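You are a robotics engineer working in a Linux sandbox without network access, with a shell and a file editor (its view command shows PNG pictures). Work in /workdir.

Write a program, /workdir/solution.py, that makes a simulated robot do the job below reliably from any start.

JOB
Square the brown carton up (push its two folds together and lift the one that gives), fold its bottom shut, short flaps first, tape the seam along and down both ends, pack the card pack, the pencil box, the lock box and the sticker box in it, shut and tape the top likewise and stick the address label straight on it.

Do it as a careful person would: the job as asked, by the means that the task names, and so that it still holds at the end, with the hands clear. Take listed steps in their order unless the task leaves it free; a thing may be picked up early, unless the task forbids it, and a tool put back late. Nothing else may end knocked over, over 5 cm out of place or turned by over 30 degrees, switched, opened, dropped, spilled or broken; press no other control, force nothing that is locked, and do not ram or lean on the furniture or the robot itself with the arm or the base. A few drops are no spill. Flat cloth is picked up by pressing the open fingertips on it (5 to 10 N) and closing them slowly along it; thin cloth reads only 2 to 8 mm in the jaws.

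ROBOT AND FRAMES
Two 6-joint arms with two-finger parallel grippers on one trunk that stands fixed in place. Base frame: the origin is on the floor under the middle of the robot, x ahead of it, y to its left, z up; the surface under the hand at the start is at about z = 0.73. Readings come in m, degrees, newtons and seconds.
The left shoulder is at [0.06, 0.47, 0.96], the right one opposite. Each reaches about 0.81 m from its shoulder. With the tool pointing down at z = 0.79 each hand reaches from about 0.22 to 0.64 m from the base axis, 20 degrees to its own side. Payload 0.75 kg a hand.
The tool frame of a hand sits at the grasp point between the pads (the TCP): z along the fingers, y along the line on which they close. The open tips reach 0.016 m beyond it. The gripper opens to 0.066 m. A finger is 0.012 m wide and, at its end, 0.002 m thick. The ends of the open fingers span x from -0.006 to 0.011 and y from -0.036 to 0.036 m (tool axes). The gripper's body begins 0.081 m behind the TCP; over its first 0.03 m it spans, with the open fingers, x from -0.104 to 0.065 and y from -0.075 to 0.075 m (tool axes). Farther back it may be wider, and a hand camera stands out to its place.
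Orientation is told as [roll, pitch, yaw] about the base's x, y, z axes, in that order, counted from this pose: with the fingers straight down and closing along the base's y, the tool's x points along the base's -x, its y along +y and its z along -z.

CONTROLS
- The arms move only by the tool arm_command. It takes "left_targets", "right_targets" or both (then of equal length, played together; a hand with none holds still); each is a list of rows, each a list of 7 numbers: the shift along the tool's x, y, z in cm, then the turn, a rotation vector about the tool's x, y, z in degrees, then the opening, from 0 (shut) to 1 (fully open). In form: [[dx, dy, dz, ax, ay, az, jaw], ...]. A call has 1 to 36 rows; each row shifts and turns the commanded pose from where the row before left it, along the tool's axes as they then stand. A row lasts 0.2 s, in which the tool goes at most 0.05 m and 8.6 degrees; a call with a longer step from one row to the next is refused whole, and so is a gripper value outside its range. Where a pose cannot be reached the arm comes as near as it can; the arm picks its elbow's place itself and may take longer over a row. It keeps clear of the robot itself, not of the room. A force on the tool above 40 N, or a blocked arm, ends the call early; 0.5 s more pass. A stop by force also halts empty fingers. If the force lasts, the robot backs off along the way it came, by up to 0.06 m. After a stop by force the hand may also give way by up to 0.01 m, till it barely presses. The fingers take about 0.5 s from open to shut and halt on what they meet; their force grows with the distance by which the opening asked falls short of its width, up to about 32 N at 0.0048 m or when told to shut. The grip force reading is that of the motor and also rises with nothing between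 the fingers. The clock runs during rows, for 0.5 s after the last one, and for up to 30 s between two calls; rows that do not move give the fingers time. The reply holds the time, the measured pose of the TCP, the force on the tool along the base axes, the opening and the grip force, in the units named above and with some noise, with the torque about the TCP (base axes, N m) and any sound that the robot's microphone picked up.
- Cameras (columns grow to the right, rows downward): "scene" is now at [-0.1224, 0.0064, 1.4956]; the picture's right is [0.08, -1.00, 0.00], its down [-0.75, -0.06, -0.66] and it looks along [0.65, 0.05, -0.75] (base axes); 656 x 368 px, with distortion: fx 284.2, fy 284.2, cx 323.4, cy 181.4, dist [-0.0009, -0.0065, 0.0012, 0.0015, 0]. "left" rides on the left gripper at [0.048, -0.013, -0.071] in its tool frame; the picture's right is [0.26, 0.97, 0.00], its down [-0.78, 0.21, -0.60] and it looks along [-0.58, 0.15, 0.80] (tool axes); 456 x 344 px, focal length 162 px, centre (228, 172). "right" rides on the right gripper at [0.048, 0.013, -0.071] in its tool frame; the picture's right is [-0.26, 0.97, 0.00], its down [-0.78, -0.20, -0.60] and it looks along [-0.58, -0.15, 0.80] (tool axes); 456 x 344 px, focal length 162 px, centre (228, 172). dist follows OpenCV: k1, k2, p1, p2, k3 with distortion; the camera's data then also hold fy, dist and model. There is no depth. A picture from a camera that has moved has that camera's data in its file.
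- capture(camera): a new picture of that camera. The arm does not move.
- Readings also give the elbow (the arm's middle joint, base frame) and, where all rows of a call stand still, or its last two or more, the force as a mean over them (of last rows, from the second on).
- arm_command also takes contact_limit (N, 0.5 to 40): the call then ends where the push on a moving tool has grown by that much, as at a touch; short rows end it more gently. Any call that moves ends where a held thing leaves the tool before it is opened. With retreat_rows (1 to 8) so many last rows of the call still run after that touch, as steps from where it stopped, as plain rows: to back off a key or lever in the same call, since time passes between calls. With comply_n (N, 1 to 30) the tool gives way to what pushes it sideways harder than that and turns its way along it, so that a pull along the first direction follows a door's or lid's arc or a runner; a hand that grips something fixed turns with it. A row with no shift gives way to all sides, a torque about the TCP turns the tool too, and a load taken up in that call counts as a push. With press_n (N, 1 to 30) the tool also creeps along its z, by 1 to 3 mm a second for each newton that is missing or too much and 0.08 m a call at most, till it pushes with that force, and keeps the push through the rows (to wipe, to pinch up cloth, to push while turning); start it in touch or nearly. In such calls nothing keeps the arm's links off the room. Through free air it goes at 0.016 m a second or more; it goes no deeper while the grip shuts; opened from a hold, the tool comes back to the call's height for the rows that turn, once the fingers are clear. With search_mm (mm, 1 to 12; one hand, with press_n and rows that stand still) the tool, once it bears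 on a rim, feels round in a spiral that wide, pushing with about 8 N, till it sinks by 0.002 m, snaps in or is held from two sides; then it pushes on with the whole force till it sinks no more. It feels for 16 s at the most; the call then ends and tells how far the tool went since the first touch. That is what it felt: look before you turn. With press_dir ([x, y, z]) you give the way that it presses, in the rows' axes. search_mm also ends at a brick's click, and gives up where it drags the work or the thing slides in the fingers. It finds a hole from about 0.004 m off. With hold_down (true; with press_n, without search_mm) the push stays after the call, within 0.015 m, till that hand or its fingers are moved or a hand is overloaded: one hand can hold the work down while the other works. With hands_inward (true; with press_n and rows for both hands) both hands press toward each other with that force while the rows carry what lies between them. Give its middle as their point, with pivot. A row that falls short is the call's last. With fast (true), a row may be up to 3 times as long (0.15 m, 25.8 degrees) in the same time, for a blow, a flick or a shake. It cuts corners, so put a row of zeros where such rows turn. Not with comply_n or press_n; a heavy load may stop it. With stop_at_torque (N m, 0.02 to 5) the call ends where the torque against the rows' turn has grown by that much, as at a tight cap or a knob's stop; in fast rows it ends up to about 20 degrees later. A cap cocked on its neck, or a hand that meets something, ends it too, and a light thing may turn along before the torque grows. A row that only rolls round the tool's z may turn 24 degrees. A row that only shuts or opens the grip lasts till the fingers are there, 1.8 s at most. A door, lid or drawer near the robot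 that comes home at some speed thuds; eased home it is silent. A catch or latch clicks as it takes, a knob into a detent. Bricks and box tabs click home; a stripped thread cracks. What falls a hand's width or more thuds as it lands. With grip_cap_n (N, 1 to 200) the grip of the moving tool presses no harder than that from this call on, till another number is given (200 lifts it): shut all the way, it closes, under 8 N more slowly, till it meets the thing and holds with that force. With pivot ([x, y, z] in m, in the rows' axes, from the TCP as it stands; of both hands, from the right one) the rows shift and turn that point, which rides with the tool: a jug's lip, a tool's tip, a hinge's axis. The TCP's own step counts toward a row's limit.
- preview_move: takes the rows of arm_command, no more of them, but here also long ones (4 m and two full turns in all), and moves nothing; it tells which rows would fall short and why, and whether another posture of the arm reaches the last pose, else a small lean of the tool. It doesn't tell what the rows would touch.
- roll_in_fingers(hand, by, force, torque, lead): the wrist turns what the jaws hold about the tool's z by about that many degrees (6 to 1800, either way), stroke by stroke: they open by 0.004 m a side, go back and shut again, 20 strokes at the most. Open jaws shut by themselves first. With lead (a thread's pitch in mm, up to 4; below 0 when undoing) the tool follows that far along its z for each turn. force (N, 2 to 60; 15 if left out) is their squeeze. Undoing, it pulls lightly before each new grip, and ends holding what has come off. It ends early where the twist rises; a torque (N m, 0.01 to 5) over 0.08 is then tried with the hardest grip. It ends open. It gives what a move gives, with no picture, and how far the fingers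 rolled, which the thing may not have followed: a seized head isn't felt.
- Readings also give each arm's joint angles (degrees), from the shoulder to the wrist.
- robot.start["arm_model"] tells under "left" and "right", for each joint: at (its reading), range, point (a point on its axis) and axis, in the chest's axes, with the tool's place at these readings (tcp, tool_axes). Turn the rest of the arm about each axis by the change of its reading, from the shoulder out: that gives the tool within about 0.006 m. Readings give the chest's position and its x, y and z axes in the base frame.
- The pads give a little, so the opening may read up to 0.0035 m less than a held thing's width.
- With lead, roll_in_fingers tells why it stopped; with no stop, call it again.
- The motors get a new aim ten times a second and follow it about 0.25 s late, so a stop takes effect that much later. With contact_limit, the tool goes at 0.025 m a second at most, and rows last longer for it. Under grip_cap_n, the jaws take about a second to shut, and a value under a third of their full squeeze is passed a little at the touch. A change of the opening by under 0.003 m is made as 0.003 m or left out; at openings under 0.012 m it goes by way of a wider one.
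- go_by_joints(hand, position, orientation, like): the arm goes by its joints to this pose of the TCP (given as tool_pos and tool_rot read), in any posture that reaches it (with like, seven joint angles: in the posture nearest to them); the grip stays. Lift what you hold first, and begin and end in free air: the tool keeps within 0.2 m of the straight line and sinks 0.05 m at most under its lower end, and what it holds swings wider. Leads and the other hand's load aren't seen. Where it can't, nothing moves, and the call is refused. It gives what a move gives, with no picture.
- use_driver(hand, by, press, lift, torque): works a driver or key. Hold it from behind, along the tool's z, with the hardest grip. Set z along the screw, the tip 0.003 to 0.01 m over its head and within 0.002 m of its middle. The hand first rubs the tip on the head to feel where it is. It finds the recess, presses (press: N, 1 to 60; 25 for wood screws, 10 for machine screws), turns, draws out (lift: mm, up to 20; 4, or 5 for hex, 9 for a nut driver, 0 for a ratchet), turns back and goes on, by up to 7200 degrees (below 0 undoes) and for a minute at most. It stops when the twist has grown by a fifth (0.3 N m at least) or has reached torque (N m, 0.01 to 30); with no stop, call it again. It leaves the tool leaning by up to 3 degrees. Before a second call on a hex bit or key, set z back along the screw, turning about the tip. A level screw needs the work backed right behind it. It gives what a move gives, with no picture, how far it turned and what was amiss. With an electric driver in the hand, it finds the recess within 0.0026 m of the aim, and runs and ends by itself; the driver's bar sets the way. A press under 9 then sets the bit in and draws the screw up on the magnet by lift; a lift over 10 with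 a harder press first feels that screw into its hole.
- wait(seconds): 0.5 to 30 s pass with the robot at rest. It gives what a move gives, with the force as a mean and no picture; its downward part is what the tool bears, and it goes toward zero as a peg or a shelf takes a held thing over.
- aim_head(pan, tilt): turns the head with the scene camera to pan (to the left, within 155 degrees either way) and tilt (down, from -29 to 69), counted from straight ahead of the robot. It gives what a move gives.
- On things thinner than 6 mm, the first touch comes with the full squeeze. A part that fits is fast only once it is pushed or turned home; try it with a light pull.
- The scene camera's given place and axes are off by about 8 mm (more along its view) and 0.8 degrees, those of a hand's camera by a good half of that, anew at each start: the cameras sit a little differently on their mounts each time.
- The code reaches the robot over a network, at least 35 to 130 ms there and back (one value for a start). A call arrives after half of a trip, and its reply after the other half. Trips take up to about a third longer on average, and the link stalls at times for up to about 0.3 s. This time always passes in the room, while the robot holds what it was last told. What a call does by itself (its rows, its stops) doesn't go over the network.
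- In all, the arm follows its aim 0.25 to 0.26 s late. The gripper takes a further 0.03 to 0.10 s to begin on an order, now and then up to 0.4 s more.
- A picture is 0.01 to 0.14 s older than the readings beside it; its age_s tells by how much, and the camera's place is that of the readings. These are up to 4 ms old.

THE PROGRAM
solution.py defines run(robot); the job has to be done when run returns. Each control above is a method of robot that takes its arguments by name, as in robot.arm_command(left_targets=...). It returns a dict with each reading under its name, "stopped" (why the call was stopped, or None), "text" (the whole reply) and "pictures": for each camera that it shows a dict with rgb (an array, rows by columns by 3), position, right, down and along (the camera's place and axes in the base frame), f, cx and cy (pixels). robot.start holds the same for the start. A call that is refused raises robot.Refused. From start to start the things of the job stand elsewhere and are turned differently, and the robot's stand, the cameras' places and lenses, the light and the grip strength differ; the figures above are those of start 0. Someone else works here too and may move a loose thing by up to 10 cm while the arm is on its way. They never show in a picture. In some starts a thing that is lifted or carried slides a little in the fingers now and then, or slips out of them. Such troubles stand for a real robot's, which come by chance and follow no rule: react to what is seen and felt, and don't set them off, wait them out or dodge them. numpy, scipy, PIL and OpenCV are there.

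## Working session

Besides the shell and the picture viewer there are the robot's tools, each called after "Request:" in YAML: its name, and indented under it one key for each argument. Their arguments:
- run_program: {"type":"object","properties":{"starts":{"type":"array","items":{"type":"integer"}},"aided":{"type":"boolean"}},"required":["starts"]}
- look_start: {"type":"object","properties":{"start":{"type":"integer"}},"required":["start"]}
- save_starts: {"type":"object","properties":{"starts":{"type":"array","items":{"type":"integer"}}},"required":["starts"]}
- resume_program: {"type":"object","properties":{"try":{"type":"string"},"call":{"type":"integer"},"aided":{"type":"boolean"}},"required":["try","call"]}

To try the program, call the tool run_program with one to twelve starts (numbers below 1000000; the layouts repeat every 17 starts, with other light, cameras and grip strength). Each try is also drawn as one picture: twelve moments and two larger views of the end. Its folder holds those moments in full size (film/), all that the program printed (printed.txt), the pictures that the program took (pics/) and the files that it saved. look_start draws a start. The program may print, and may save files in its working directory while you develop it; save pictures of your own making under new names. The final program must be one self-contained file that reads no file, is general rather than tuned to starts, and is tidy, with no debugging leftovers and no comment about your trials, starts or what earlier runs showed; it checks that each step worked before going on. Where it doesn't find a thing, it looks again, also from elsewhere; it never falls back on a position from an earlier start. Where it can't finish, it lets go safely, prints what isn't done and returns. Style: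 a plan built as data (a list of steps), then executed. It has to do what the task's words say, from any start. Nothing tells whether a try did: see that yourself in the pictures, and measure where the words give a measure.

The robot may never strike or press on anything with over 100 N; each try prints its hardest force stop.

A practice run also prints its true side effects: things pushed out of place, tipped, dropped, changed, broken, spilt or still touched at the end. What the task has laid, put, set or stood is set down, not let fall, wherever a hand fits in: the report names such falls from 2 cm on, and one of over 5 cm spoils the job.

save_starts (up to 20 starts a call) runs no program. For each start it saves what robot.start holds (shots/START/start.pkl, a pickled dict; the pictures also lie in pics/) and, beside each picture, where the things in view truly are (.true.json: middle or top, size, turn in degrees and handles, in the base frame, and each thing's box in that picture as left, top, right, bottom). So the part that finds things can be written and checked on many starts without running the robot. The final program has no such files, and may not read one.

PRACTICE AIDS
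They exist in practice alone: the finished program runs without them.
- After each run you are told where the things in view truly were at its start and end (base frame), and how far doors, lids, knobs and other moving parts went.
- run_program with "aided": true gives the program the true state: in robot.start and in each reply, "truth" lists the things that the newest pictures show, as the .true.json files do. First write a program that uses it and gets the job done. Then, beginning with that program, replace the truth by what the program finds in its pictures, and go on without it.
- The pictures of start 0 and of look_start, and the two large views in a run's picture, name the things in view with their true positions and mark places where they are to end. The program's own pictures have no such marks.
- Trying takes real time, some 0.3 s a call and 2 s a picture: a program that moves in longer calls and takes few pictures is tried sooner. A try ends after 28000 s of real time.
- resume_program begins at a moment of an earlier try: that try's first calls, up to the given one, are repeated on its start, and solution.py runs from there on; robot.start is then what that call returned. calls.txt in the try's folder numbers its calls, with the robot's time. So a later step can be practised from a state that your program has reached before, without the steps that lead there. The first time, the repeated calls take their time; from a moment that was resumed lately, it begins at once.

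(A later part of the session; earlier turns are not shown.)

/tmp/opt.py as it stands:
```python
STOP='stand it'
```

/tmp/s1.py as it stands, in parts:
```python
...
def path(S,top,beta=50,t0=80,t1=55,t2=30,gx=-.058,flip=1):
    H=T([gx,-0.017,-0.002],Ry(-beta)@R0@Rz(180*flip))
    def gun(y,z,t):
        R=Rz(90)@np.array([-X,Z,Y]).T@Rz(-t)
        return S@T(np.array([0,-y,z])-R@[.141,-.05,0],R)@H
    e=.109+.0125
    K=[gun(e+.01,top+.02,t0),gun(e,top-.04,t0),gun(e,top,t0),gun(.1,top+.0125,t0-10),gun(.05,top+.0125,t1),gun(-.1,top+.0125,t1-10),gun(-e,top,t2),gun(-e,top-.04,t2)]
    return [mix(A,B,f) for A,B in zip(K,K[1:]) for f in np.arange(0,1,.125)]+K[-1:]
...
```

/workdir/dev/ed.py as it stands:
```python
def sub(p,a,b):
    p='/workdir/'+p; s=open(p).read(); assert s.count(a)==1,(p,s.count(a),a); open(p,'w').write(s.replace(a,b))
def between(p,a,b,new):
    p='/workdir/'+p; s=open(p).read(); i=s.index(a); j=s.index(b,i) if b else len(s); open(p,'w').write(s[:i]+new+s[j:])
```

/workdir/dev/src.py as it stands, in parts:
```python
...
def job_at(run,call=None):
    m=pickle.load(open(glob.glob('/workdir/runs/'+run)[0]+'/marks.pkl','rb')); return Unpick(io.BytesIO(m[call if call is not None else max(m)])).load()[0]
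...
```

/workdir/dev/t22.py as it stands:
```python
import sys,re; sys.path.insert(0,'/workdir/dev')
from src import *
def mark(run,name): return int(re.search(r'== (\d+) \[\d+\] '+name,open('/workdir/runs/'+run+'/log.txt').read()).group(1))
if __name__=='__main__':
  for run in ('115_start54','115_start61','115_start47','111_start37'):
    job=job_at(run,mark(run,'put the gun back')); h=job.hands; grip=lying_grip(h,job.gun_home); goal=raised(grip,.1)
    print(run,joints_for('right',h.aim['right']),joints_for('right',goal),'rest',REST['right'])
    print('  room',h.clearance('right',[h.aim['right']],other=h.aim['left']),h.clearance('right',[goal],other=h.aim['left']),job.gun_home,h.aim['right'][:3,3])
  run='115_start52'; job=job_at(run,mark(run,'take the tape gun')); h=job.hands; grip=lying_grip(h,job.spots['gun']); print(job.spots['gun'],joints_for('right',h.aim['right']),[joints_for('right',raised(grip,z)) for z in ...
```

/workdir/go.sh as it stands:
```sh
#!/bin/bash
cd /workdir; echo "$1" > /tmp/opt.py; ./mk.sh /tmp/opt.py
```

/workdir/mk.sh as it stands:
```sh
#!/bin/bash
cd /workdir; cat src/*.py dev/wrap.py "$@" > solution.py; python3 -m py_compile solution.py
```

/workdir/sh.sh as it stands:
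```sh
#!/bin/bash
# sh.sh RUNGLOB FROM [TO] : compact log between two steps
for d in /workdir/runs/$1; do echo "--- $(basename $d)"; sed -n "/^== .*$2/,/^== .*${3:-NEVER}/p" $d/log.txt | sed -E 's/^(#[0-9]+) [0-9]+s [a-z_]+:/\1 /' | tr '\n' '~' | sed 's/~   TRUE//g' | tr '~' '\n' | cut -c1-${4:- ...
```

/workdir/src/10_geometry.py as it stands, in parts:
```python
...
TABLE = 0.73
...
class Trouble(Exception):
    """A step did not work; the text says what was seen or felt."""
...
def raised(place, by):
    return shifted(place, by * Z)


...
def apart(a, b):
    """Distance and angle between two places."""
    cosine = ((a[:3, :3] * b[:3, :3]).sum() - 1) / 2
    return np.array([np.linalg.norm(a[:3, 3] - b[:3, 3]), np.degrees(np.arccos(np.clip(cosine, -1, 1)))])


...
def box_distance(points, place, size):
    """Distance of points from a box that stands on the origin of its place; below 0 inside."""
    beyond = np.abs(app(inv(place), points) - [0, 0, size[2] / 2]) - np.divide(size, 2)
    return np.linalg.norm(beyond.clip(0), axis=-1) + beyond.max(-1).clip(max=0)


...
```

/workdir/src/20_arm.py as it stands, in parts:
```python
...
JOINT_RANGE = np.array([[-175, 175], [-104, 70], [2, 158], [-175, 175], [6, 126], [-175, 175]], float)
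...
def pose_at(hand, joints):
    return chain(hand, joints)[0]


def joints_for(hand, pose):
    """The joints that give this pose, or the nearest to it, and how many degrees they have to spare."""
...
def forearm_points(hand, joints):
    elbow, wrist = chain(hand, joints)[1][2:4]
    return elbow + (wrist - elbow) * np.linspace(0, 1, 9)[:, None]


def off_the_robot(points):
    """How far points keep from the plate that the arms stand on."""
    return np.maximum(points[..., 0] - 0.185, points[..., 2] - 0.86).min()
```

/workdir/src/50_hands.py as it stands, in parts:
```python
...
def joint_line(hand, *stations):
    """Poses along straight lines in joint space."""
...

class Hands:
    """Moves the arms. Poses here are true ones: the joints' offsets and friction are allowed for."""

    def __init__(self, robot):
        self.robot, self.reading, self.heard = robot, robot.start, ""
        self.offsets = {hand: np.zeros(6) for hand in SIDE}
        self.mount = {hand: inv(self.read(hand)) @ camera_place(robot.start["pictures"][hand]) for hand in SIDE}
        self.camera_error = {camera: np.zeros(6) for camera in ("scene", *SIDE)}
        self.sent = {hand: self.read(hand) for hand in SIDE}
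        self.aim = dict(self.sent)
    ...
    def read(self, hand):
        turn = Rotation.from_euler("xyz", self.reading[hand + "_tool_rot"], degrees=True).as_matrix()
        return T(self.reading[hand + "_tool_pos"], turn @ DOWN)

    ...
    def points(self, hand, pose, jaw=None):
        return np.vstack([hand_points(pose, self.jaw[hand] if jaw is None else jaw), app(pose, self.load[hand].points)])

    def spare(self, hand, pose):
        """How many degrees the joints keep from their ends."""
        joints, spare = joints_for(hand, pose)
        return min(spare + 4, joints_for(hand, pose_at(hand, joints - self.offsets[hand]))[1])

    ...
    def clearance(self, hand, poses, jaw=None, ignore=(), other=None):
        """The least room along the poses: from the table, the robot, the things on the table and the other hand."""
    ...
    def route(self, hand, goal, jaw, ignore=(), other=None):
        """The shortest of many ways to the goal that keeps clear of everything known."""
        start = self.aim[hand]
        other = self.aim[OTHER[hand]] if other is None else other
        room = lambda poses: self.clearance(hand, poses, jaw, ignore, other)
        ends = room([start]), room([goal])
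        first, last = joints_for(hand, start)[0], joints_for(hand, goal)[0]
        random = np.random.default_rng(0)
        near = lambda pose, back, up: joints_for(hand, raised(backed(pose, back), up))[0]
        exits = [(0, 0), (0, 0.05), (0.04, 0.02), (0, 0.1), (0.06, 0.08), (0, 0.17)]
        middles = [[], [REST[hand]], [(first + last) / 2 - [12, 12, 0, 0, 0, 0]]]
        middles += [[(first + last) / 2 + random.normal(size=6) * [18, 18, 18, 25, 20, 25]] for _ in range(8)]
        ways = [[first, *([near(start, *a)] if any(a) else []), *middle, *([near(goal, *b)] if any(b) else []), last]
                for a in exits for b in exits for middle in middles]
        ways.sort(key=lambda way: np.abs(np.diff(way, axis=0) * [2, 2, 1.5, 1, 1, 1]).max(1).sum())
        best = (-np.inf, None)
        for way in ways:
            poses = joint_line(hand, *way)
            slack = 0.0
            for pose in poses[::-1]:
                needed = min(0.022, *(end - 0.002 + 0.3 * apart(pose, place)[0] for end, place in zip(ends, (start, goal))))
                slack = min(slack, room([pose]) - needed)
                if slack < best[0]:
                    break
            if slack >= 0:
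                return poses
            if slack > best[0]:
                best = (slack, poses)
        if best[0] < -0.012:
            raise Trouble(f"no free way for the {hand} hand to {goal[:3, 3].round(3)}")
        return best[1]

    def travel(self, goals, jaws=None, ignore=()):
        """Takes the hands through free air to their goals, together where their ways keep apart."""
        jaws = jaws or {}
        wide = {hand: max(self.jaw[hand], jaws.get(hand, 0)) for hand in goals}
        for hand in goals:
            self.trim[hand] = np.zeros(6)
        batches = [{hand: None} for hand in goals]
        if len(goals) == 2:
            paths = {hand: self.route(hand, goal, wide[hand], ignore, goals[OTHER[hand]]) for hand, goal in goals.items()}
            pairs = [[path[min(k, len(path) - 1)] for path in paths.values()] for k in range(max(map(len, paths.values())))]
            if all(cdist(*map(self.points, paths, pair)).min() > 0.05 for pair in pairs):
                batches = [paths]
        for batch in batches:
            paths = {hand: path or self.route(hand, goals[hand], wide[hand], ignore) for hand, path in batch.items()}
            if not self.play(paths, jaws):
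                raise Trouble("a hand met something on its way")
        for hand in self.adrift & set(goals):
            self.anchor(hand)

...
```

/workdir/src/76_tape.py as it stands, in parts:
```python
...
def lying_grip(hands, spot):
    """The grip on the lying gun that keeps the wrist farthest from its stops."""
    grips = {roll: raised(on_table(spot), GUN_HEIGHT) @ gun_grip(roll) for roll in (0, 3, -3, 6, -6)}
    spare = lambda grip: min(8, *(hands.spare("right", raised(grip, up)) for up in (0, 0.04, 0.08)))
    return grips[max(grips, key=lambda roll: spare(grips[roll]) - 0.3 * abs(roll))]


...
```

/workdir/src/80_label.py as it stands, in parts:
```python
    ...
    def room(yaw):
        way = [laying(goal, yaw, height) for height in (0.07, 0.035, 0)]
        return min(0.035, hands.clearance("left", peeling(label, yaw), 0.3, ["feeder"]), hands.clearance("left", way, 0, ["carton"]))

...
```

```bash
cd /workdir && ./go.sh "" && cat > dev/t23.py <<'EOF'
import sys,re,time; sys.path.insert(0,'/workdir/dev')
from src import *
from t22 import mark
for run in ('115_start54','115_start61'):
    job=job_at(run,mark(run,'put the gun back')); h=job.hands; grip=lying_grip(h,job.gun_home); goal=raised(grip,.1)
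    a,b=joints_for('right',h.aim['right'])[0],joints_for('right',goal)[0]
    print(run,a,b,job.gun_home)
    for pose in joint_line('right',a,b)[::2]:
        own=h.points('right',pose); j=joints_for('right',pose)[0]; arm=forearm_points('right',j)
        r={n:round(min(min(box_distance(own,*bx).min(),box_distance(arm,*bx).min()-.03) for bx in bs),3) for n,bs in h.room.items()}
        print(pose[:3,3].round(3),j.round(),'spare',round(h.spare('right',pose)),'robot',round(off_the_robot(own)+.012,3),'z',round(own[:,2].min()-TABLE,3),{k:v for k,v in r.items() if v<.03})
EOF
python3 dev/t23.py; cat src/20_arm.py
```

```text
115_start54 [ 92.097  28.85   43.086 -49.822  94.737  14.092] [-29.634   3.781 138.339  72.994  14.734  87.36 ] [ 0.458 -0.599 -5.191]
[0.232 0.036 1.134] [ 86.  28.  48. -44.  91.  18.] spare 15 robot 0.099 z 0.207 {}
[0.301 0.009 1.085] [ 75.  25.  57. -32.  83.  25.] spare 25 robot 0.101 z 0.142 {'carton': np.float64(-0.029)}
[ 0.358 -0.032  1.04 ] [ 63.  23.  66. -21.  76.  32.] spare 37 robot 0.117 z 0.093 {'carton': np.float64(-0.064)}
[ 0.404 -0.083  1.003] [52. 20. 75. -9. 68. 39.] spare 49 robot 0.123 z 0.063 {'carton': np.float64(-0.07)}
[ 0.441 -0.14   0.974] [40. 18. 84.  3. 60. 45.] spare 52 robot 0.147 z 0.046 {'carton': np.float64(-0.079)}
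[ 0.471 -0.203  0.952] [28. 16. 93. 15. 53. 52.] spare 49 robot 0.183 z 0.048 {'carton': np.float64(-0.065)}
[ 0.493 -0.274  0.934] [ 17.  13. 102.  26.  45.  59.] spare 41 robot 0.214 z 0.061 {'carton': np.float64(-0.049)}
[ 0.505 -0.355  0.918] [  5.  11. 111.  38.  38.  66.] spare 34 robot 0.218 z 0.075 {'leaflet': np.float64(0.02), 'carton': np.float64(0.017)}
[ 0.498 -0.443  0.901] [ -6.   9. 120.  50.  30.  73.] spare 26 robot 0.183 z 0.08 {'leaflet': np.float64(-0.019)}
[ 0.467 -0.532  0.881] [-18.   6. 129.  61.  22.  80.] spare 19 robot 0.141 z 0.07 {'leaflet': np.float64(-0.03)}
[ 0.406 -0.611  0.857] [-30.   4. 138.  73.  15.  87.] spare 11 robot 0.077 z 0.042 {}
115_start61 [ 92.882  26.97   46.177 -48.704  91.558  15.434] [-19.113  -3.245 147.844  82.302  14.794  82.04 ] [ 0.431 -0.509  2.196]
[0.22  0.039 1.13 ] [ 87.  25.  52. -42.  88.  19.] spare 20 robot 0.085 z 0.198 {'carton': np.float64(0.027)}
[0.282 0.01  1.075] [ 75.  22.  62. -28.  79.  26.] spare 33 robot 0.075 z 0.13 {'carton': np.float64(-0.028)}
[ 0.331 -0.033  1.028] [ 63.  19.  73. -14.  71.  33.] spare 49 robot 0.067 z 0.084 {'carton': np.float64(-0.049)}
[ 0.368 -0.083  0.992] [52. 16. 84. -0. 63. 40.] spare 54 robot 0.066 z 0.06 {'carton': np.float64(-0.057)}
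[ 0.399 -0.138  0.966] [40. 13. 94. 13. 55. 47.] spare 50 robot 0.091 z 0.058 {'carton': np.float64(-0.072)}
[ 0.427 -0.199  0.947] [ 28.   9. 105.  27.  47.  54.] spare 42 robot 0.133 z 0.074 {'carton': np.float64(-0.065)}
[ 0.448 -0.271  0.93 ] [ 16.   6. 116.  41.  39.  61.] spare 34 robot 0.17 z 0.092 {'carton': np.float64(-0.052)}
[ 0.454 -0.355  0.91 ] [  4.   3. 126.  55.  31.  68.] spare 26 robot 0.163 z 0.099 {'carton': np.float64(-0.001)}
[ 0.435 -0.445  0.886] [ -7.  -0. 137.  69.  23.  75.] spare 18 robot 0.118 z 0.084 {'leaflet': np.float64(0.025)}
[ 0.382 -0.528  0.857] [-19.  -3. 148.  82.  15.  82.] spare 10 robot 0.053 z 0.042 {}
# ---------------------------------------------------------------- the arms' build

SIDE = {"left": -1.0, "right": 1.0}
OTHER = {"left": "right", "right": "left"}
UPPER_ARM, FOREARM, HAND, ELBOW_BEND = 0.3059, 0.3, 0.1997, 11.31
JOINT_RANGE = np.array([[-175, 175], [-104, 70], [2, 158], [-175, 175], [6, 126], [-175, 175]], float)
JOINT_GIVE = np.array([0.6, 0.22, 0.3, 0.9, 0.35, 2.5])  # degrees per N m
JOINT_FLEX = np.array([0.0, 0.1, 0.0, 0.6, 0.0, 0.0])  # the same, but hidden from the motors
JOINT_LAG = np.array([0.26, 0.5, 0.5, 0.15, 0.13, 0.37])  # friction keeps a joint this far behind
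JOINT_SAG = np.array([0.0, 1.87, 2.08, 4.3, 3.2, 0.0])  # degrees per metre of lever of the hand's own weight
WIDE_OPEN = 0.066
HAND_BODY = np.array([[x, y, -depth] for x, half, depths in (
    (0.065, 0.03, (0.055, 0.09)), (0.04, 0.03, (0.055,)), (-0.104, 0.025, (0.089, 0.12)), (-0.082, 0.025, (0.089,)),
    (-0.06, 0.025, (0.089, 0.12)), (0.02, 0.075, (0.081, 0.111)), (-0.02, 0.075, (0.081, 0.111)), (0.03, 0.04, (0.081,)),
    (-0.03, 0.04, (0.081,)), (0.035, 0.035, (0.14, 0.17, 0.2)), (-0.035, 0.035, (0.14, 0.17, 0.2)))
    for y in (-half, 0, half) for depth in depths])


def shoulder(hand):
    return np.array([0.06, -0.47 * SIDE[hand], 0.96])


def chain(hand, joints):
    """The tool's pose, and a point and the axis of each joint."""
    side, top = SIDE[hand], shoulder(hand)
    waist = Rz(side * joints[0])
    elbow = top + UPPER_ARM * (waist @ Ry(joints[1] + ELBOW_BEND))[:, 2]
    fore = waist @ Ry(joints[1] + joints[2])
    wrist = elbow + FOREARM * fore[:, 2]
    bent = fore @ Rz(side * joints[3]) @ Ry(joints[4])
    tool = bent @ Rz(side * joints[5])
    axes = np.array([side * Z, waist[:, 1], waist[:, 1], side * fore[:, 2], bent[:, 1], side * tool[:, 2]])
    return T(wrist + HAND * tool[:, 2], tool), np.array([top, top, elbow, wrist, wrist, wrist]), axes


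def pose_at(hand, joints):
    return chain(hand, joints)[0]


def joints_for(hand, pose):
    """The joints that give this pose, or the nearest to it, and how many degrees they have to spare."""
    side = SIDE[hand]
    wrist = pose[:3, 3] - HAND * pose[:3, 2] - shoulder(hand)
    reach = np.linalg.norm(wrist)
    cosine = min(1.0, (reach ** 2 - UPPER_ARM ** 2 - FOREARM ** 2) / (2 * UPPER_ARM * FOREARM))
    elbow = np.arccos(max(cosine, -1))
    lean = np.arctan2(np.hypot(*wrist[:2]), wrist[2]) - np.arctan2(FOREARM * np.sin(elbow), UPPER_ARM + FOREARM * cosine)
    waist, lean, elbow = np.degrees([np.arctan2(wrist[1], wrist[0]), lean, elbow])
    rest = (Rz(waist) @ Ry(lean + elbow)).T @ pose[:3, :3]
    roll, bend, spin = np.degrees([np.arctan2(rest[1, 2], rest[0, 2]), np.arccos(np.clip(rest[2, 2], -1, 1)),
                                   np.arctan2(rest[2, 1], -rest[2, 0])])
    joints = np.array([side * waist, lean - ELBOW_BEND, elbow + ELBOW_BEND, side * roll, bend, side * spin])
    spare = min((joints - JOINT_RANGE[:, 0]).min(), (JOINT_RANGE[:, 1] - joints).min(), (0.602 - reach) * 600)
    return joints, spare


def joint_torques(hand, joints, force, on_tool):
    """What a force on a point of the tool does to the joints."""
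    pose, points, axes = chain(hand, joints)
    return np.cross(axes, app(pose, on_tool) - points) @ np.asarray(force, float)


def pressing(hand, pose, push, on_tool=(0, 0, 0.016)):
    """The aim that keeps the soft arm at this pose while it pushes with this force."""
    joints, spare = joints_for(hand, pose)
    if spare < -3:
        return pose
    return pose_at(hand, joints + (JOINT_GIVE + JOINT_FLEX) * joint_torques(hand, joints, push, on_tool))


def finger_points(jaw):
    half = jaw * WIDE_OPEN / 2
    return np.array([[x * (0.006 + 0.28 * back), side * (half + 0.003 + 0.27 * back), 0.016 - back]
                     for back in np.linspace(0, 0.072, 5) for x in (-1, 1) for side in (-1, 1)])


def hand_points(pose, jaw):
    return app(pose, np.vstack([HAND_BODY, finger_points(jaw)]))


def forearm_points(hand, joints):
    elbow, wrist = chain(hand, joints)[1][2:4]
    return elbow + (wrist - elbow) * np.linspace(0, 1, 9)[:, None]


def off_the_robot(points):
    """How far points keep from the plate that the arms stand on."""
    return np.maximum(points[..., 0] - 0.185, points[..., 2] - 0.86).min()
```

```bash
cd /workdir && cat > /tmp/e.py <<'EOF'
exec(open('/workdir/dev/ed.py').read())
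sub('src/50_hands.py','''class Hands:
''','''def winding_way(first, last, free):
    """Grows a tree of free postures from each end till the two meet; gives the corners of the way, or None."""
    random, trees = np.random.default_rng(0), [{tuple(first): None}, {tuple(last): None}]
    line = lambda a, b: map(tuple, np.linspace(a, b, 2 + int(np.abs(np.subtract(a, b)).max() / 4))[1:])

    def grow(tree, toward):
        node = min(tree, key=lambda node: np.linalg.norm(np.subtract(node, toward)))
        for step in itertools.takewhile(free, line(node, toward)):
            tree.setdefault(step, node)
            node = step
        return node

    def branch(tree, node):
        return [] if node is None else [node, *branch(tree, tree[node])]

    for k in range(400):
        tree, opposite = trees[k % 2], trees[1 - k % 2]
        meeting = grow(tree, first + (last - first) * random.uniform(-0.1, 1.1) + random.normal(size=6) * 28)
        if grow(opposite, meeting) == meeting:
            way, corners = branch(trees[0], meeting)[::-1] + branch(trees[1], meeting)[1:], [0]
            while corners[-1] < len(way) - 1:
                at = corners[-1]
                corners.append(next(to for to in range(len(way) - 1, at, -1) if to == at + 1 or all(map(free, line(way[at], way[to])))))
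            return [np.array(way[at]) for at in corners]


class Hands:
''')
between('src/50_hands.py','''        best = (-np.inf, None)
        for way in ways:''','''    def travel(self''','''        best = (-np.inf, None)
        for way in ways:
            poses, least = joint_line(hand, *way), 0.0
            for pose in poses[::-1]:
                least = min(least, slack(pose))
                if least < best[0]:
                    break
            if least >= 0:
                return poses
            if least > best[0]:
                best = (least, poses)
        if best[0] < -0.004:
            within = lambda joints: (np.abs(joints - JOINT_RANGE.mean(1)) < np.ptp(JOINT_RANGE, axis=1) / 2).all()
            way = winding_way(first, last, lambda joints: within(joints) and slack(pose_at(hand, joints)) > -0.003)
            if way:
                return joint_line(hand, *way)
        if best[0] < -0.012:
            raise Trouble(f"no free way for the {hand} hand to {goal[:3, 3].round(3)}")
        return best[1]

''')
sub('src/50_hands.py','''        ends = room([start]), room([goal])
''','''        ends = [(end, room([end]) - 0.002) for end in (start, goal)]
        slack = lambda pose: room([pose]) - min(0.022, *(there + 0.3 * apart(pose, end)[0] for end, there in ends))
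''')
EOF
python3 /tmp/e.py; cat dev/ed.py; ./go.sh ""; cat > dev/t23.py <<'EOF'
import sys,re,time; sys.path.insert(0,'/workdir/dev')
from src import *
from t22 import mark
for run in ('115_start54','115_start61','111_start37'):
    job=job_at(run,mark(run,'put the gun back')); h=job.hands; grip=lying_grip(h,job.gun_home); goal=raised(grip,.1)
    t=time.time(); P=h.route('right',goal,0); print(run,len(P),time.time()-t)
    for pose in P[::3]:
        print(pose[:3,3].round(3),joints_for('right',pose)[0].round(),round(h.clearance('right',[pose],other=h.aim['left']),3))
EOF
python3 dev/t23.py
```

```text
def sub(p,a,b):
    p='/workdir/'+p; s=open(p).read(); assert s.count(a)==1,(p,s.count(a),a); open(p,'w').write(s.replace(a,b))
def between(p,a,b,new):
    p='/workdir/'+p; s=open(p).read(); i=s.index(a); j=s.index(b,i) if b else len(s); open(p,'w').write(s[:i]+new+s[j:])
115_start54 40 9.966701030731201
[0.215 0.04  1.156] [ 89.  27.  45. -46.  91.  17.] 0.059
[0.274 0.028 1.146] [ 79.  23.  52. -36.  82.  27.] 0.032
[0.327 0.007 1.141] [ 70.  18.  59. -26.  72.  36.] 0.024
[ 0.375 -0.023  1.143] [ 60.  13.  66. -16.  62.  46.] 0.031
[ 0.42  -0.062  1.152] [50.  8. 73. -6. 52. 56.] 0.072
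[ 0.462 -0.112  1.167] [41.  4. 80.  4. 43. 65.] 0.085
[ 0.499 -0.175  1.185] [31. -1. 87. 14. 33. 75.] 0.085
[ 0.528 -0.252  1.204] [22. -6. 94. 24. 23. 84.] 0.085
[ 0.541 -0.345  1.166] [ 10.  -9. 104.  38.  20.  84.] 0.085
[ 0.528 -0.438  1.108] [ -3. -11. 114.  55.  22.  79.] 0.072
[ 0.494 -0.522  1.058] [-17. -13. 125.  72.  23.  73.] 0.043
[ 0.443 -0.595  1.014] [-30. -15. 136.  88.  24.  68.] 0.081
[ 0.42  -0.615  0.94 ] [-32.  -8. 139.  86.  20.  75.] 0.085
[ 0.406 -0.611  0.857] [-30.   4. 138.  73.  15.  87.] 0.054
115_start61 38 12.01173734664917
[0.2   0.045 1.156] [ 90.  25.  49. -45.  88.  19.] 0.059
[0.244 0.035 1.148] [ 82.  20.  56. -35.  79.  28.] 0.041
[0.282 0.018 1.145] [ 74.  15.  63. -25.  70.  38.] 0.033
[ 0.316 -0.005  1.149] [ 66.   9.  71. -14.  61.  48.] 0.05
[ 0.349 -0.033  1.16 ] [58.  4. 78. -4. 51. 57.] 0.085
[ 0.382 -0.069  1.175] [50. -1. 85.  6. 42. 67.] 0.085
[ 0.414 -0.116  1.193] [41. -6. 92. 17. 33. 77.] 0.085
[ 0.448 -0.176  1.184] [ 32. -10. 101.  28.  26.  83.] 0.085
[ 0.478 -0.25   1.121] [ 21. -10. 111.  41.  24.  81.] 0.085
[ 0.487 -0.332  1.062] [ 10. -11. 121.  54.  21.  80.] 0.085
[ 0.475 -0.414  1.005] [ -1. -11. 131.  68.  19.  78.] 0.045
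[ 0.439 -0.489  0.951] [-12. -12. 141.  81.  17.  77.] 0.023
[ 0.393 -0.53   0.886] [-19.  -8. 147.  86.  15.  79.] 0.06
111_start37 40 9.474402666091919
[0.213 0.044 1.153] [ 90.  22.  59. -53.  81.  25.] 0.059
[0.265 0.029 1.143] [ 81.  17.  65. -43.  72.  35.] 0.035
[0.311 0.006 1.14 ] [ 73.  13.  70. -32.  63.  44.] 0.029
[ 0.352 -0.021  1.145] [ 64.   8.  75. -22.  55.  54.] 0.042
[ 0.391 -0.056  1.158] [ 55.   4.  81. -12.  46.  64.] 0.085
[ 0.428 -0.099  1.176] [46. -1. 86. -2. 37. 73.] 0.085
[ 0.462 -0.153  1.199] [37. -5. 92.  8. 29. 83.] 0.085
[ 0.491 -0.218  1.223] [ 28. -10.  97.  18.  20.  93.] 0.085
[ 0.517 -0.31   1.157] [ 15. -10. 106.  34.  20.  88.] 0.085
[ 0.519 -0.403  1.098] [  2. -11. 116.  49.  21.  83.] 0.085
[ 0.497 -0.491  1.045] [-11. -12. 125.  65.  21.  78.] 0.052
[ 0.455 -0.569  0.999] [-24. -12. 134.  80.  22.  73.] 0.048
[ 0.416 -0.614  0.941] [-32.  -9. 140.  86.  20.  74.] 0.085
[ 0.404 -0.61   0.857] [-30.   3. 139.  73.  15.  87.] 0.066
```

```bash
cd /workdir && ./sh.sh '115_start52' 'take the tape gun' NEVER 200 | head -50; cat src/70_boxes.py
```

```text
--- 115_start52
== 249 [8] take the tape gun
#250 travel r 419,-619,830 e -0,1,-2 F 0,0,2 g 65.5 | 
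#253 travel r 348,-362,995 e 1,-2,2 F 0,-1,-3 g 65.5 | 
Trouble in the step 'take the tape gun': the right arm cannot reach [ 0.414 -0.574  0.834] that way at trouble BBF=90 BTF=2 FBF=87 FTF=2 LBF=90 LW=87 at 368,-102,772 yaw 61 recovered BBF=90 BTF=2 FBF=
   OWN at 366,-102,61 skew -1 flaps 90,90,90,90 0.122 False
== 257 [8] take the tape gun
#258 travel r 428,-617,832 e 0,0,-0 F 1,0,2 g 65.5 | 
#261 travel r 348,-360,994 e 1,0,-0 F 0,-0,-4 g 65.5 | 
Trouble in the step 'take the tape gun': the right arm cannot reach [ 0.414 -0.574  0.834] that way at trouble BBF=90 BTF=2 FBF=87 FTF=2 LBF=90 LW=87 at 368,-102,772 yaw 61 recovered BBF=90 BTF=2 FBF=
   OWN at 366,-102,61 skew -1 flaps 90,90,90,90 0.122 False
== 265 [8] take the tape gun
#266 travel r 427,-617,830 e -1,-1,-2 F -0,0,1 g 65.5 | 
#269 travel r 347,-362,995 e 0,-1,1 F 1,-1,-3 g 65.5 | 
Trouble in the step 'take the tape gun': the right arm cannot reach [ 0.414 -0.574  0.834] that way
#272 move l 324,-84,922 e -1,-2,12 F -3,1,3 g 24.9 | 
#273 move l 326,-74,975 e -1,0,-6 F -1,-0,-4 g 26.0 | 
#274 travel l 345,359,993 e -2,-1,-1 F 5,-1,1 g 26.0 | 
Not done: take the tape gun; tape the bottom; put the gun back; check the bottom's strip; keep the room free; turn the carton over; spread its long flaps; pack the card pack; pack the pencil box; pack
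real 955
# ---------------------------------------------------------------- picking and placing the small boxes

def jaw_for(name):
    return min(1.0, (ITEMS[name].size[1] + 0.018) / WIDE_OPEN)


def turns_of(name):
    size = ITEMS[name].size
    return (0, 90, 180, 270) if size[0] == size[1] else (0, 180)


def grip_room(job, name, hand, pose):
    """The room that a hand has round this grip of a box, and on its way out; up to 12 mm counts."""
    hands = job.hands
    if hands.spare(hand, pose) < 3:
        return -1.0
    return min(0.012, hands.clearance(hand, [pose, backed(pose, 0.02), backed(pose, 0.045)], jaw_for(name), (name,)))


def packing_way(hands, place, name, grip):
    """The left hand's poses with a box over the carton, between its flaps, and at its place in it."""
    y, under = STACKS[name]
    stack = stack_place(place, y, ITEMS[under].size[2] if under else 0)
    inside = stack @ T(turn=Rz(180 - spot_of(grip)[2])) @ grip
    return [hands.hovering("left", shifted(inside, 0.008 * stack[:3, 0]), TABLE + 0.2 - inside[2, 3]), raised(inside, 0.05), inside]


def packing_grip(job, name, spot):
    """A nearly upright grip of the left hand that leaves the hand's body in the middle of the carton; None if there is none."""
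    stands = job.carton and job.carton.height == ON_BOTTOM
    carton = job.carton if stands else Carton(job.chosen["packing"], 0.0, (SPREAD, 0, SPREAD, 0), ON_BOTTOM)
    for pitch in (6, 10, 3, 15, 0):
        along = min(abs(STACKS[name][0]) - 0.0195 - 0.0016 * pitch, 0.02, ITEMS[name].size[0] / 2 - 0.013)
        for grip in (item_grip(turn, pitch, along) for turn in turns_of(name)):
            pose = on_table(spot) @ grip
            if grip_room(job, name, "left", pose) > 0.008 and box_distance(hand_points(pose, 1), *carton_box(carton)).min() > 0.008:
                if min(job.hands.spare("left", pose) for pose in packing_way(job.hands, place_of(carton), name, grip)) > (0 if stands else -4):
                    return grip


def take(job, name, choose):
    """Picks a box up; choose gives the hand and the grip for its spot."""
    hands = job.hands
    job.look_for(name, "left")
    for _ in range(4):
        spot = job.spots[name]
        hand, grip, *more = choose()
        hands.travel({hand: hands.hovering(hand, backed(on_table(spot) @ grip, 0.045), 0.02)}, {hand: jaw_for(name)})
        turn = wrap(job.look_for(name, hand)[2] - spot[2], 360 / len(turns_of(name)))
        job.note(name, [*job.spots[name][:2], spot[2] + turn])
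        if np.linalg.norm(job.spots[name][:2] - spot[:2]) > 0.012 or abs(turn) > 10:
            continue
        pose = on_table(job.spots[name]) @ grip
        hands.travel({hand: backed(pose, 0.04)}, ignore=(name,))
        hands.settle(hand)
        hands.move({hand: pose}, step=0.012)
        hands.settle(hand, within=0.003)
        hands.grip({hand: 0}, 12)
        if abs(hands.gap(hand) - ITEMS[name].size[1] + 0.002) < 0.004:
            job.carried = (hand, name, pose, job.spots[name])
            job.note(name, None)
            hands.load[hand] = Load(0.8, np.zeros(3), box_points(inv(grip), ITEMS[name].size))
            hands.move({hand: [raised(pose, 0.006), raised(backed(pose, 0.04), 0.006)]}, step=0.015)
            return hand, grip, *more
        hands.grip({hand: jaw_for(name)})
        hands.move({hand: backed(pose, 0.05)}, step=0.015)
    raise Trouble(f"the {name} would not be gripped")


def still_holding(job, hand, name):
    if job.hands.gap(hand) < ITEMS[name].size[1] - 0.012:
        job.hands.load[hand] = NO_LOAD
        raise Trouble(f"the {name} has slipped out of the fingers")


def set_down(job, hand, name, pose):
    """Lowers a held box from just over its place until it bears on something, and lets go."""
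    hands = job.hands
    still_holding(job, hand, name)
    hands.settle(hand)
    hands.move({hand: pressing(hand, raised(pose, -0.002), -4 * Z)}, step=0.008)
    hands.load[hand], job.carried = NO_LOAD, None
    hands.grip({hand: jaw_for(name)})


def best_grips(job, name, spot):
    """The hands and grips that can take a box from this spot, the roomiest first."""
    grips = [(hand, item_grip(turn, pitch, along), abs(pitch) + 200 * abs(along)) for hand in SIDE for turn in turns_of(name)
             for pitch in (0, 15, -15, 30, -30, 42, -42) for along in ((0,) if ITEMS[name].size[0] < 0.08 else (0, 0.02, -0.02))]
    rated = [(grip_room(job, name, hand, on_table(spot) @ grip) - 0.00002 * cost, hand, grip) for hand, grip, cost in grips]
    return [(hand, grip) for room, hand, grip in sorted(rated, key=lambda entry: -entry[0]) if room > 0.002]


def gap_round(job, name, spot):
    """How far a box at this spot keeps from the other things."""
    outline = box_points(on_table(spot), ITEMS[name].size, 0.025)
    return min(box_distance(outline, *box).min() for other, boxes in job.hands.room.items() if other != name for box in boxes)


def parking_plan(job, name):
    """A hand, a grip and a spot out of the way where the left hand can take the box for packing."""
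    grips, size = best_grips(job, name, job.spots[name]), ITEMS[name].size

    def free_spots(xs, ys, reserved):
        merits = []
        for spot in map(np.array, itertools.product(xs, ys, (0, 30, 60, 90, 120, 150))):
            inside = job.on_top(rectangle(on_table(spot), size))
            if inside > 0.012 and box_distance(reserved, on_table(spot), size).min() > 0.016:
                gap = gap_round(job, name, spot)
                if gap > 0.016:
                    merits.append((min(gap, 0.03) + min(inside, 0.02) + 0.02 * spot[1] - 0.03 * max(gap - 0.04, 0), spot))
        return [spot for _, spot in sorted(merits, key=lambda pair: -pair[0])]

    areas = ((np.arange(0.24, 0.62, 0.015), np.arange(0.08, 0.46, 0.015), job.reserved()),
             (np.arange(0.26, 0.46, 0.02), np.arange(-0.06, 0.14, 0.02), np.zeros((1, 3))))
    for area in areas if grips else ():
        for spot in free_spots(*area)[:150]:
            if packing_grip(job, name, spot) is not None or area is areas[1] and any(hand == "left" for hand, _ in best_grips(job, name, spot)):
                for hand, grip in grips[:12]:
                    for turn in (0, 180):
                        if grip_room(job, name, hand, on_table(spot + [0, 0, turn]) @ grip) > 0.01:
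                            return hand, grip, spot + [0, 0, turn]
    raise Trouble(f"there is no grip and no free place for the {name}")


def put_down(job, hand, name, pose, spot):
    hands = job.hands
    hands.travel({hand: raised(pose, 0.02)})
    set_down(job, hand, name, pose)
    job.note(name, spot)
    hands.move({hand: backed(pose, 0.05)}, step=0.02)
    if hand == "right":
        hands.rest(hand)


def dragging_plan(job, name):
    """A hand and its poses on top of a box that draw it to a spot nearby from which it can be taken."""
    hands, here, size = job.hands, job.spots[name], ITEMS[name].size
    touches = [(hand, tip([*here[:2], TABLE + size[2]], Rz(turn) @ Ry(pitch) @ DOWN))
               for hand in SIDE for pitch in (0, 15, -15, 30, -30, 40, -40) for turn in range(0, 360, 20)]
    touches = [(hand, pose) for hand, pose in touches if hands.clearance(hand, [raised(pose, -0.005), raised(pose, 0.03)], 0.4, [name]) > 0.012]
    least = min(gap_round(job, name, here) - 0.002, 0.008)
    for far, angle in itertools.product((0.04, 0.06, 0.09, 0.12), range(0, 360, 30)):
        by = far * Rz(angle)[:, 0]
        free = all(gap_round(job, name, here + by * share) > least for share in shares(4)) and job.on_top(rectangle(on_table(here + by), size)) > 0
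        if free and touches and all(best_grips(job, name, here + by * share) for share in (1, 0.7)):
            room = lambda touch: min(0.025, hands.clearance(touch[0], [touch[1], shifted(touch[1], by)], 0.4, [name])) - 0.02 * touch[1][2, 2]
            hand, pose = max(touches, key=room)
            if hands.clearance(hand, [pose, shifted(pose, by)], 0.4, [name]) > 0.012:
                return hand, pose, by
    raise Trouble(f"there is no grip for the {name} and no room to draw it")


def drag(job, name):
    hands = job.hands
    job.look_for(name, "left")
    hand, pose, by = dragging_plan(job, name)
    hands.travel({hand: raised(pose, 0.03)}, {hand: 0.4})
    hands.settle(hand)
    hands.move({hand: [pose, pressing(hand, pose, -7 * Z), pressing(hand, shifted(pose, by), 3 * unit(by) - 7 * Z)]}, step=0.008)
    hands.move({hand: raised(hands.at(hand), 0.04)}, step=0.015)
    job.note(name, job.spots[name] + by)
    hands.rest(hand)
    job.look_for(name, "left")


def park(job, name):
    if not best_grips(job, name, job.spots[name]):
        drag(job, name)
    if in_the_way(job, name):
        hand, grip, spot = take(job, name, lambda: parking_plan(job, name))
        put_down(job, hand, name, on_table(spot) @ grip, spot)


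def parkable(job, name):
    try:
        return bool((parking_plan if best_grips(job, name, job.spots[name]) else dragging_plan)(job, name))
    except Trouble:
        return False


def in_the_way(job, name):
    """2 if a box lies where the carton and the hands will be, 1 if it lies where it cannot be taken for packing, else 0."""
    return 2 if box_distance(job.reserved(), *job.hands.room[name][0]).min() < 0.01 else int(packing_grip(job, name, job.spots[name]) is None)


def make_room(job):
    """Moves the small boxes aside that lie where the carton and the hands will be."""
    job.hands.rest()
    views = [job.hands.view("scene")]
    for name in ITEMS:
        spot = find(views, name)
        if name not in job.spots or spot is not None and np.linalg.norm((spot - job.spots[name])[:2]) > 0.025:
            job.look_for(name, *SIDE)
    for _ in range(8):
        awkward = sorted(((in_the_way(job, name), job.spots[name][1], name) for name in ITEMS), reverse=True)
        name = next((name for need, _, name in awkward if need and parkable(job, name)), None)
        if name is None:
            break
        park(job, name)
    if any(box_distance(job.reserved(), *job.hands.room[name][0]).min() < 0.001 for name in ITEMS):
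        raise Trouble("the small boxes could not be moved out of the way")
```

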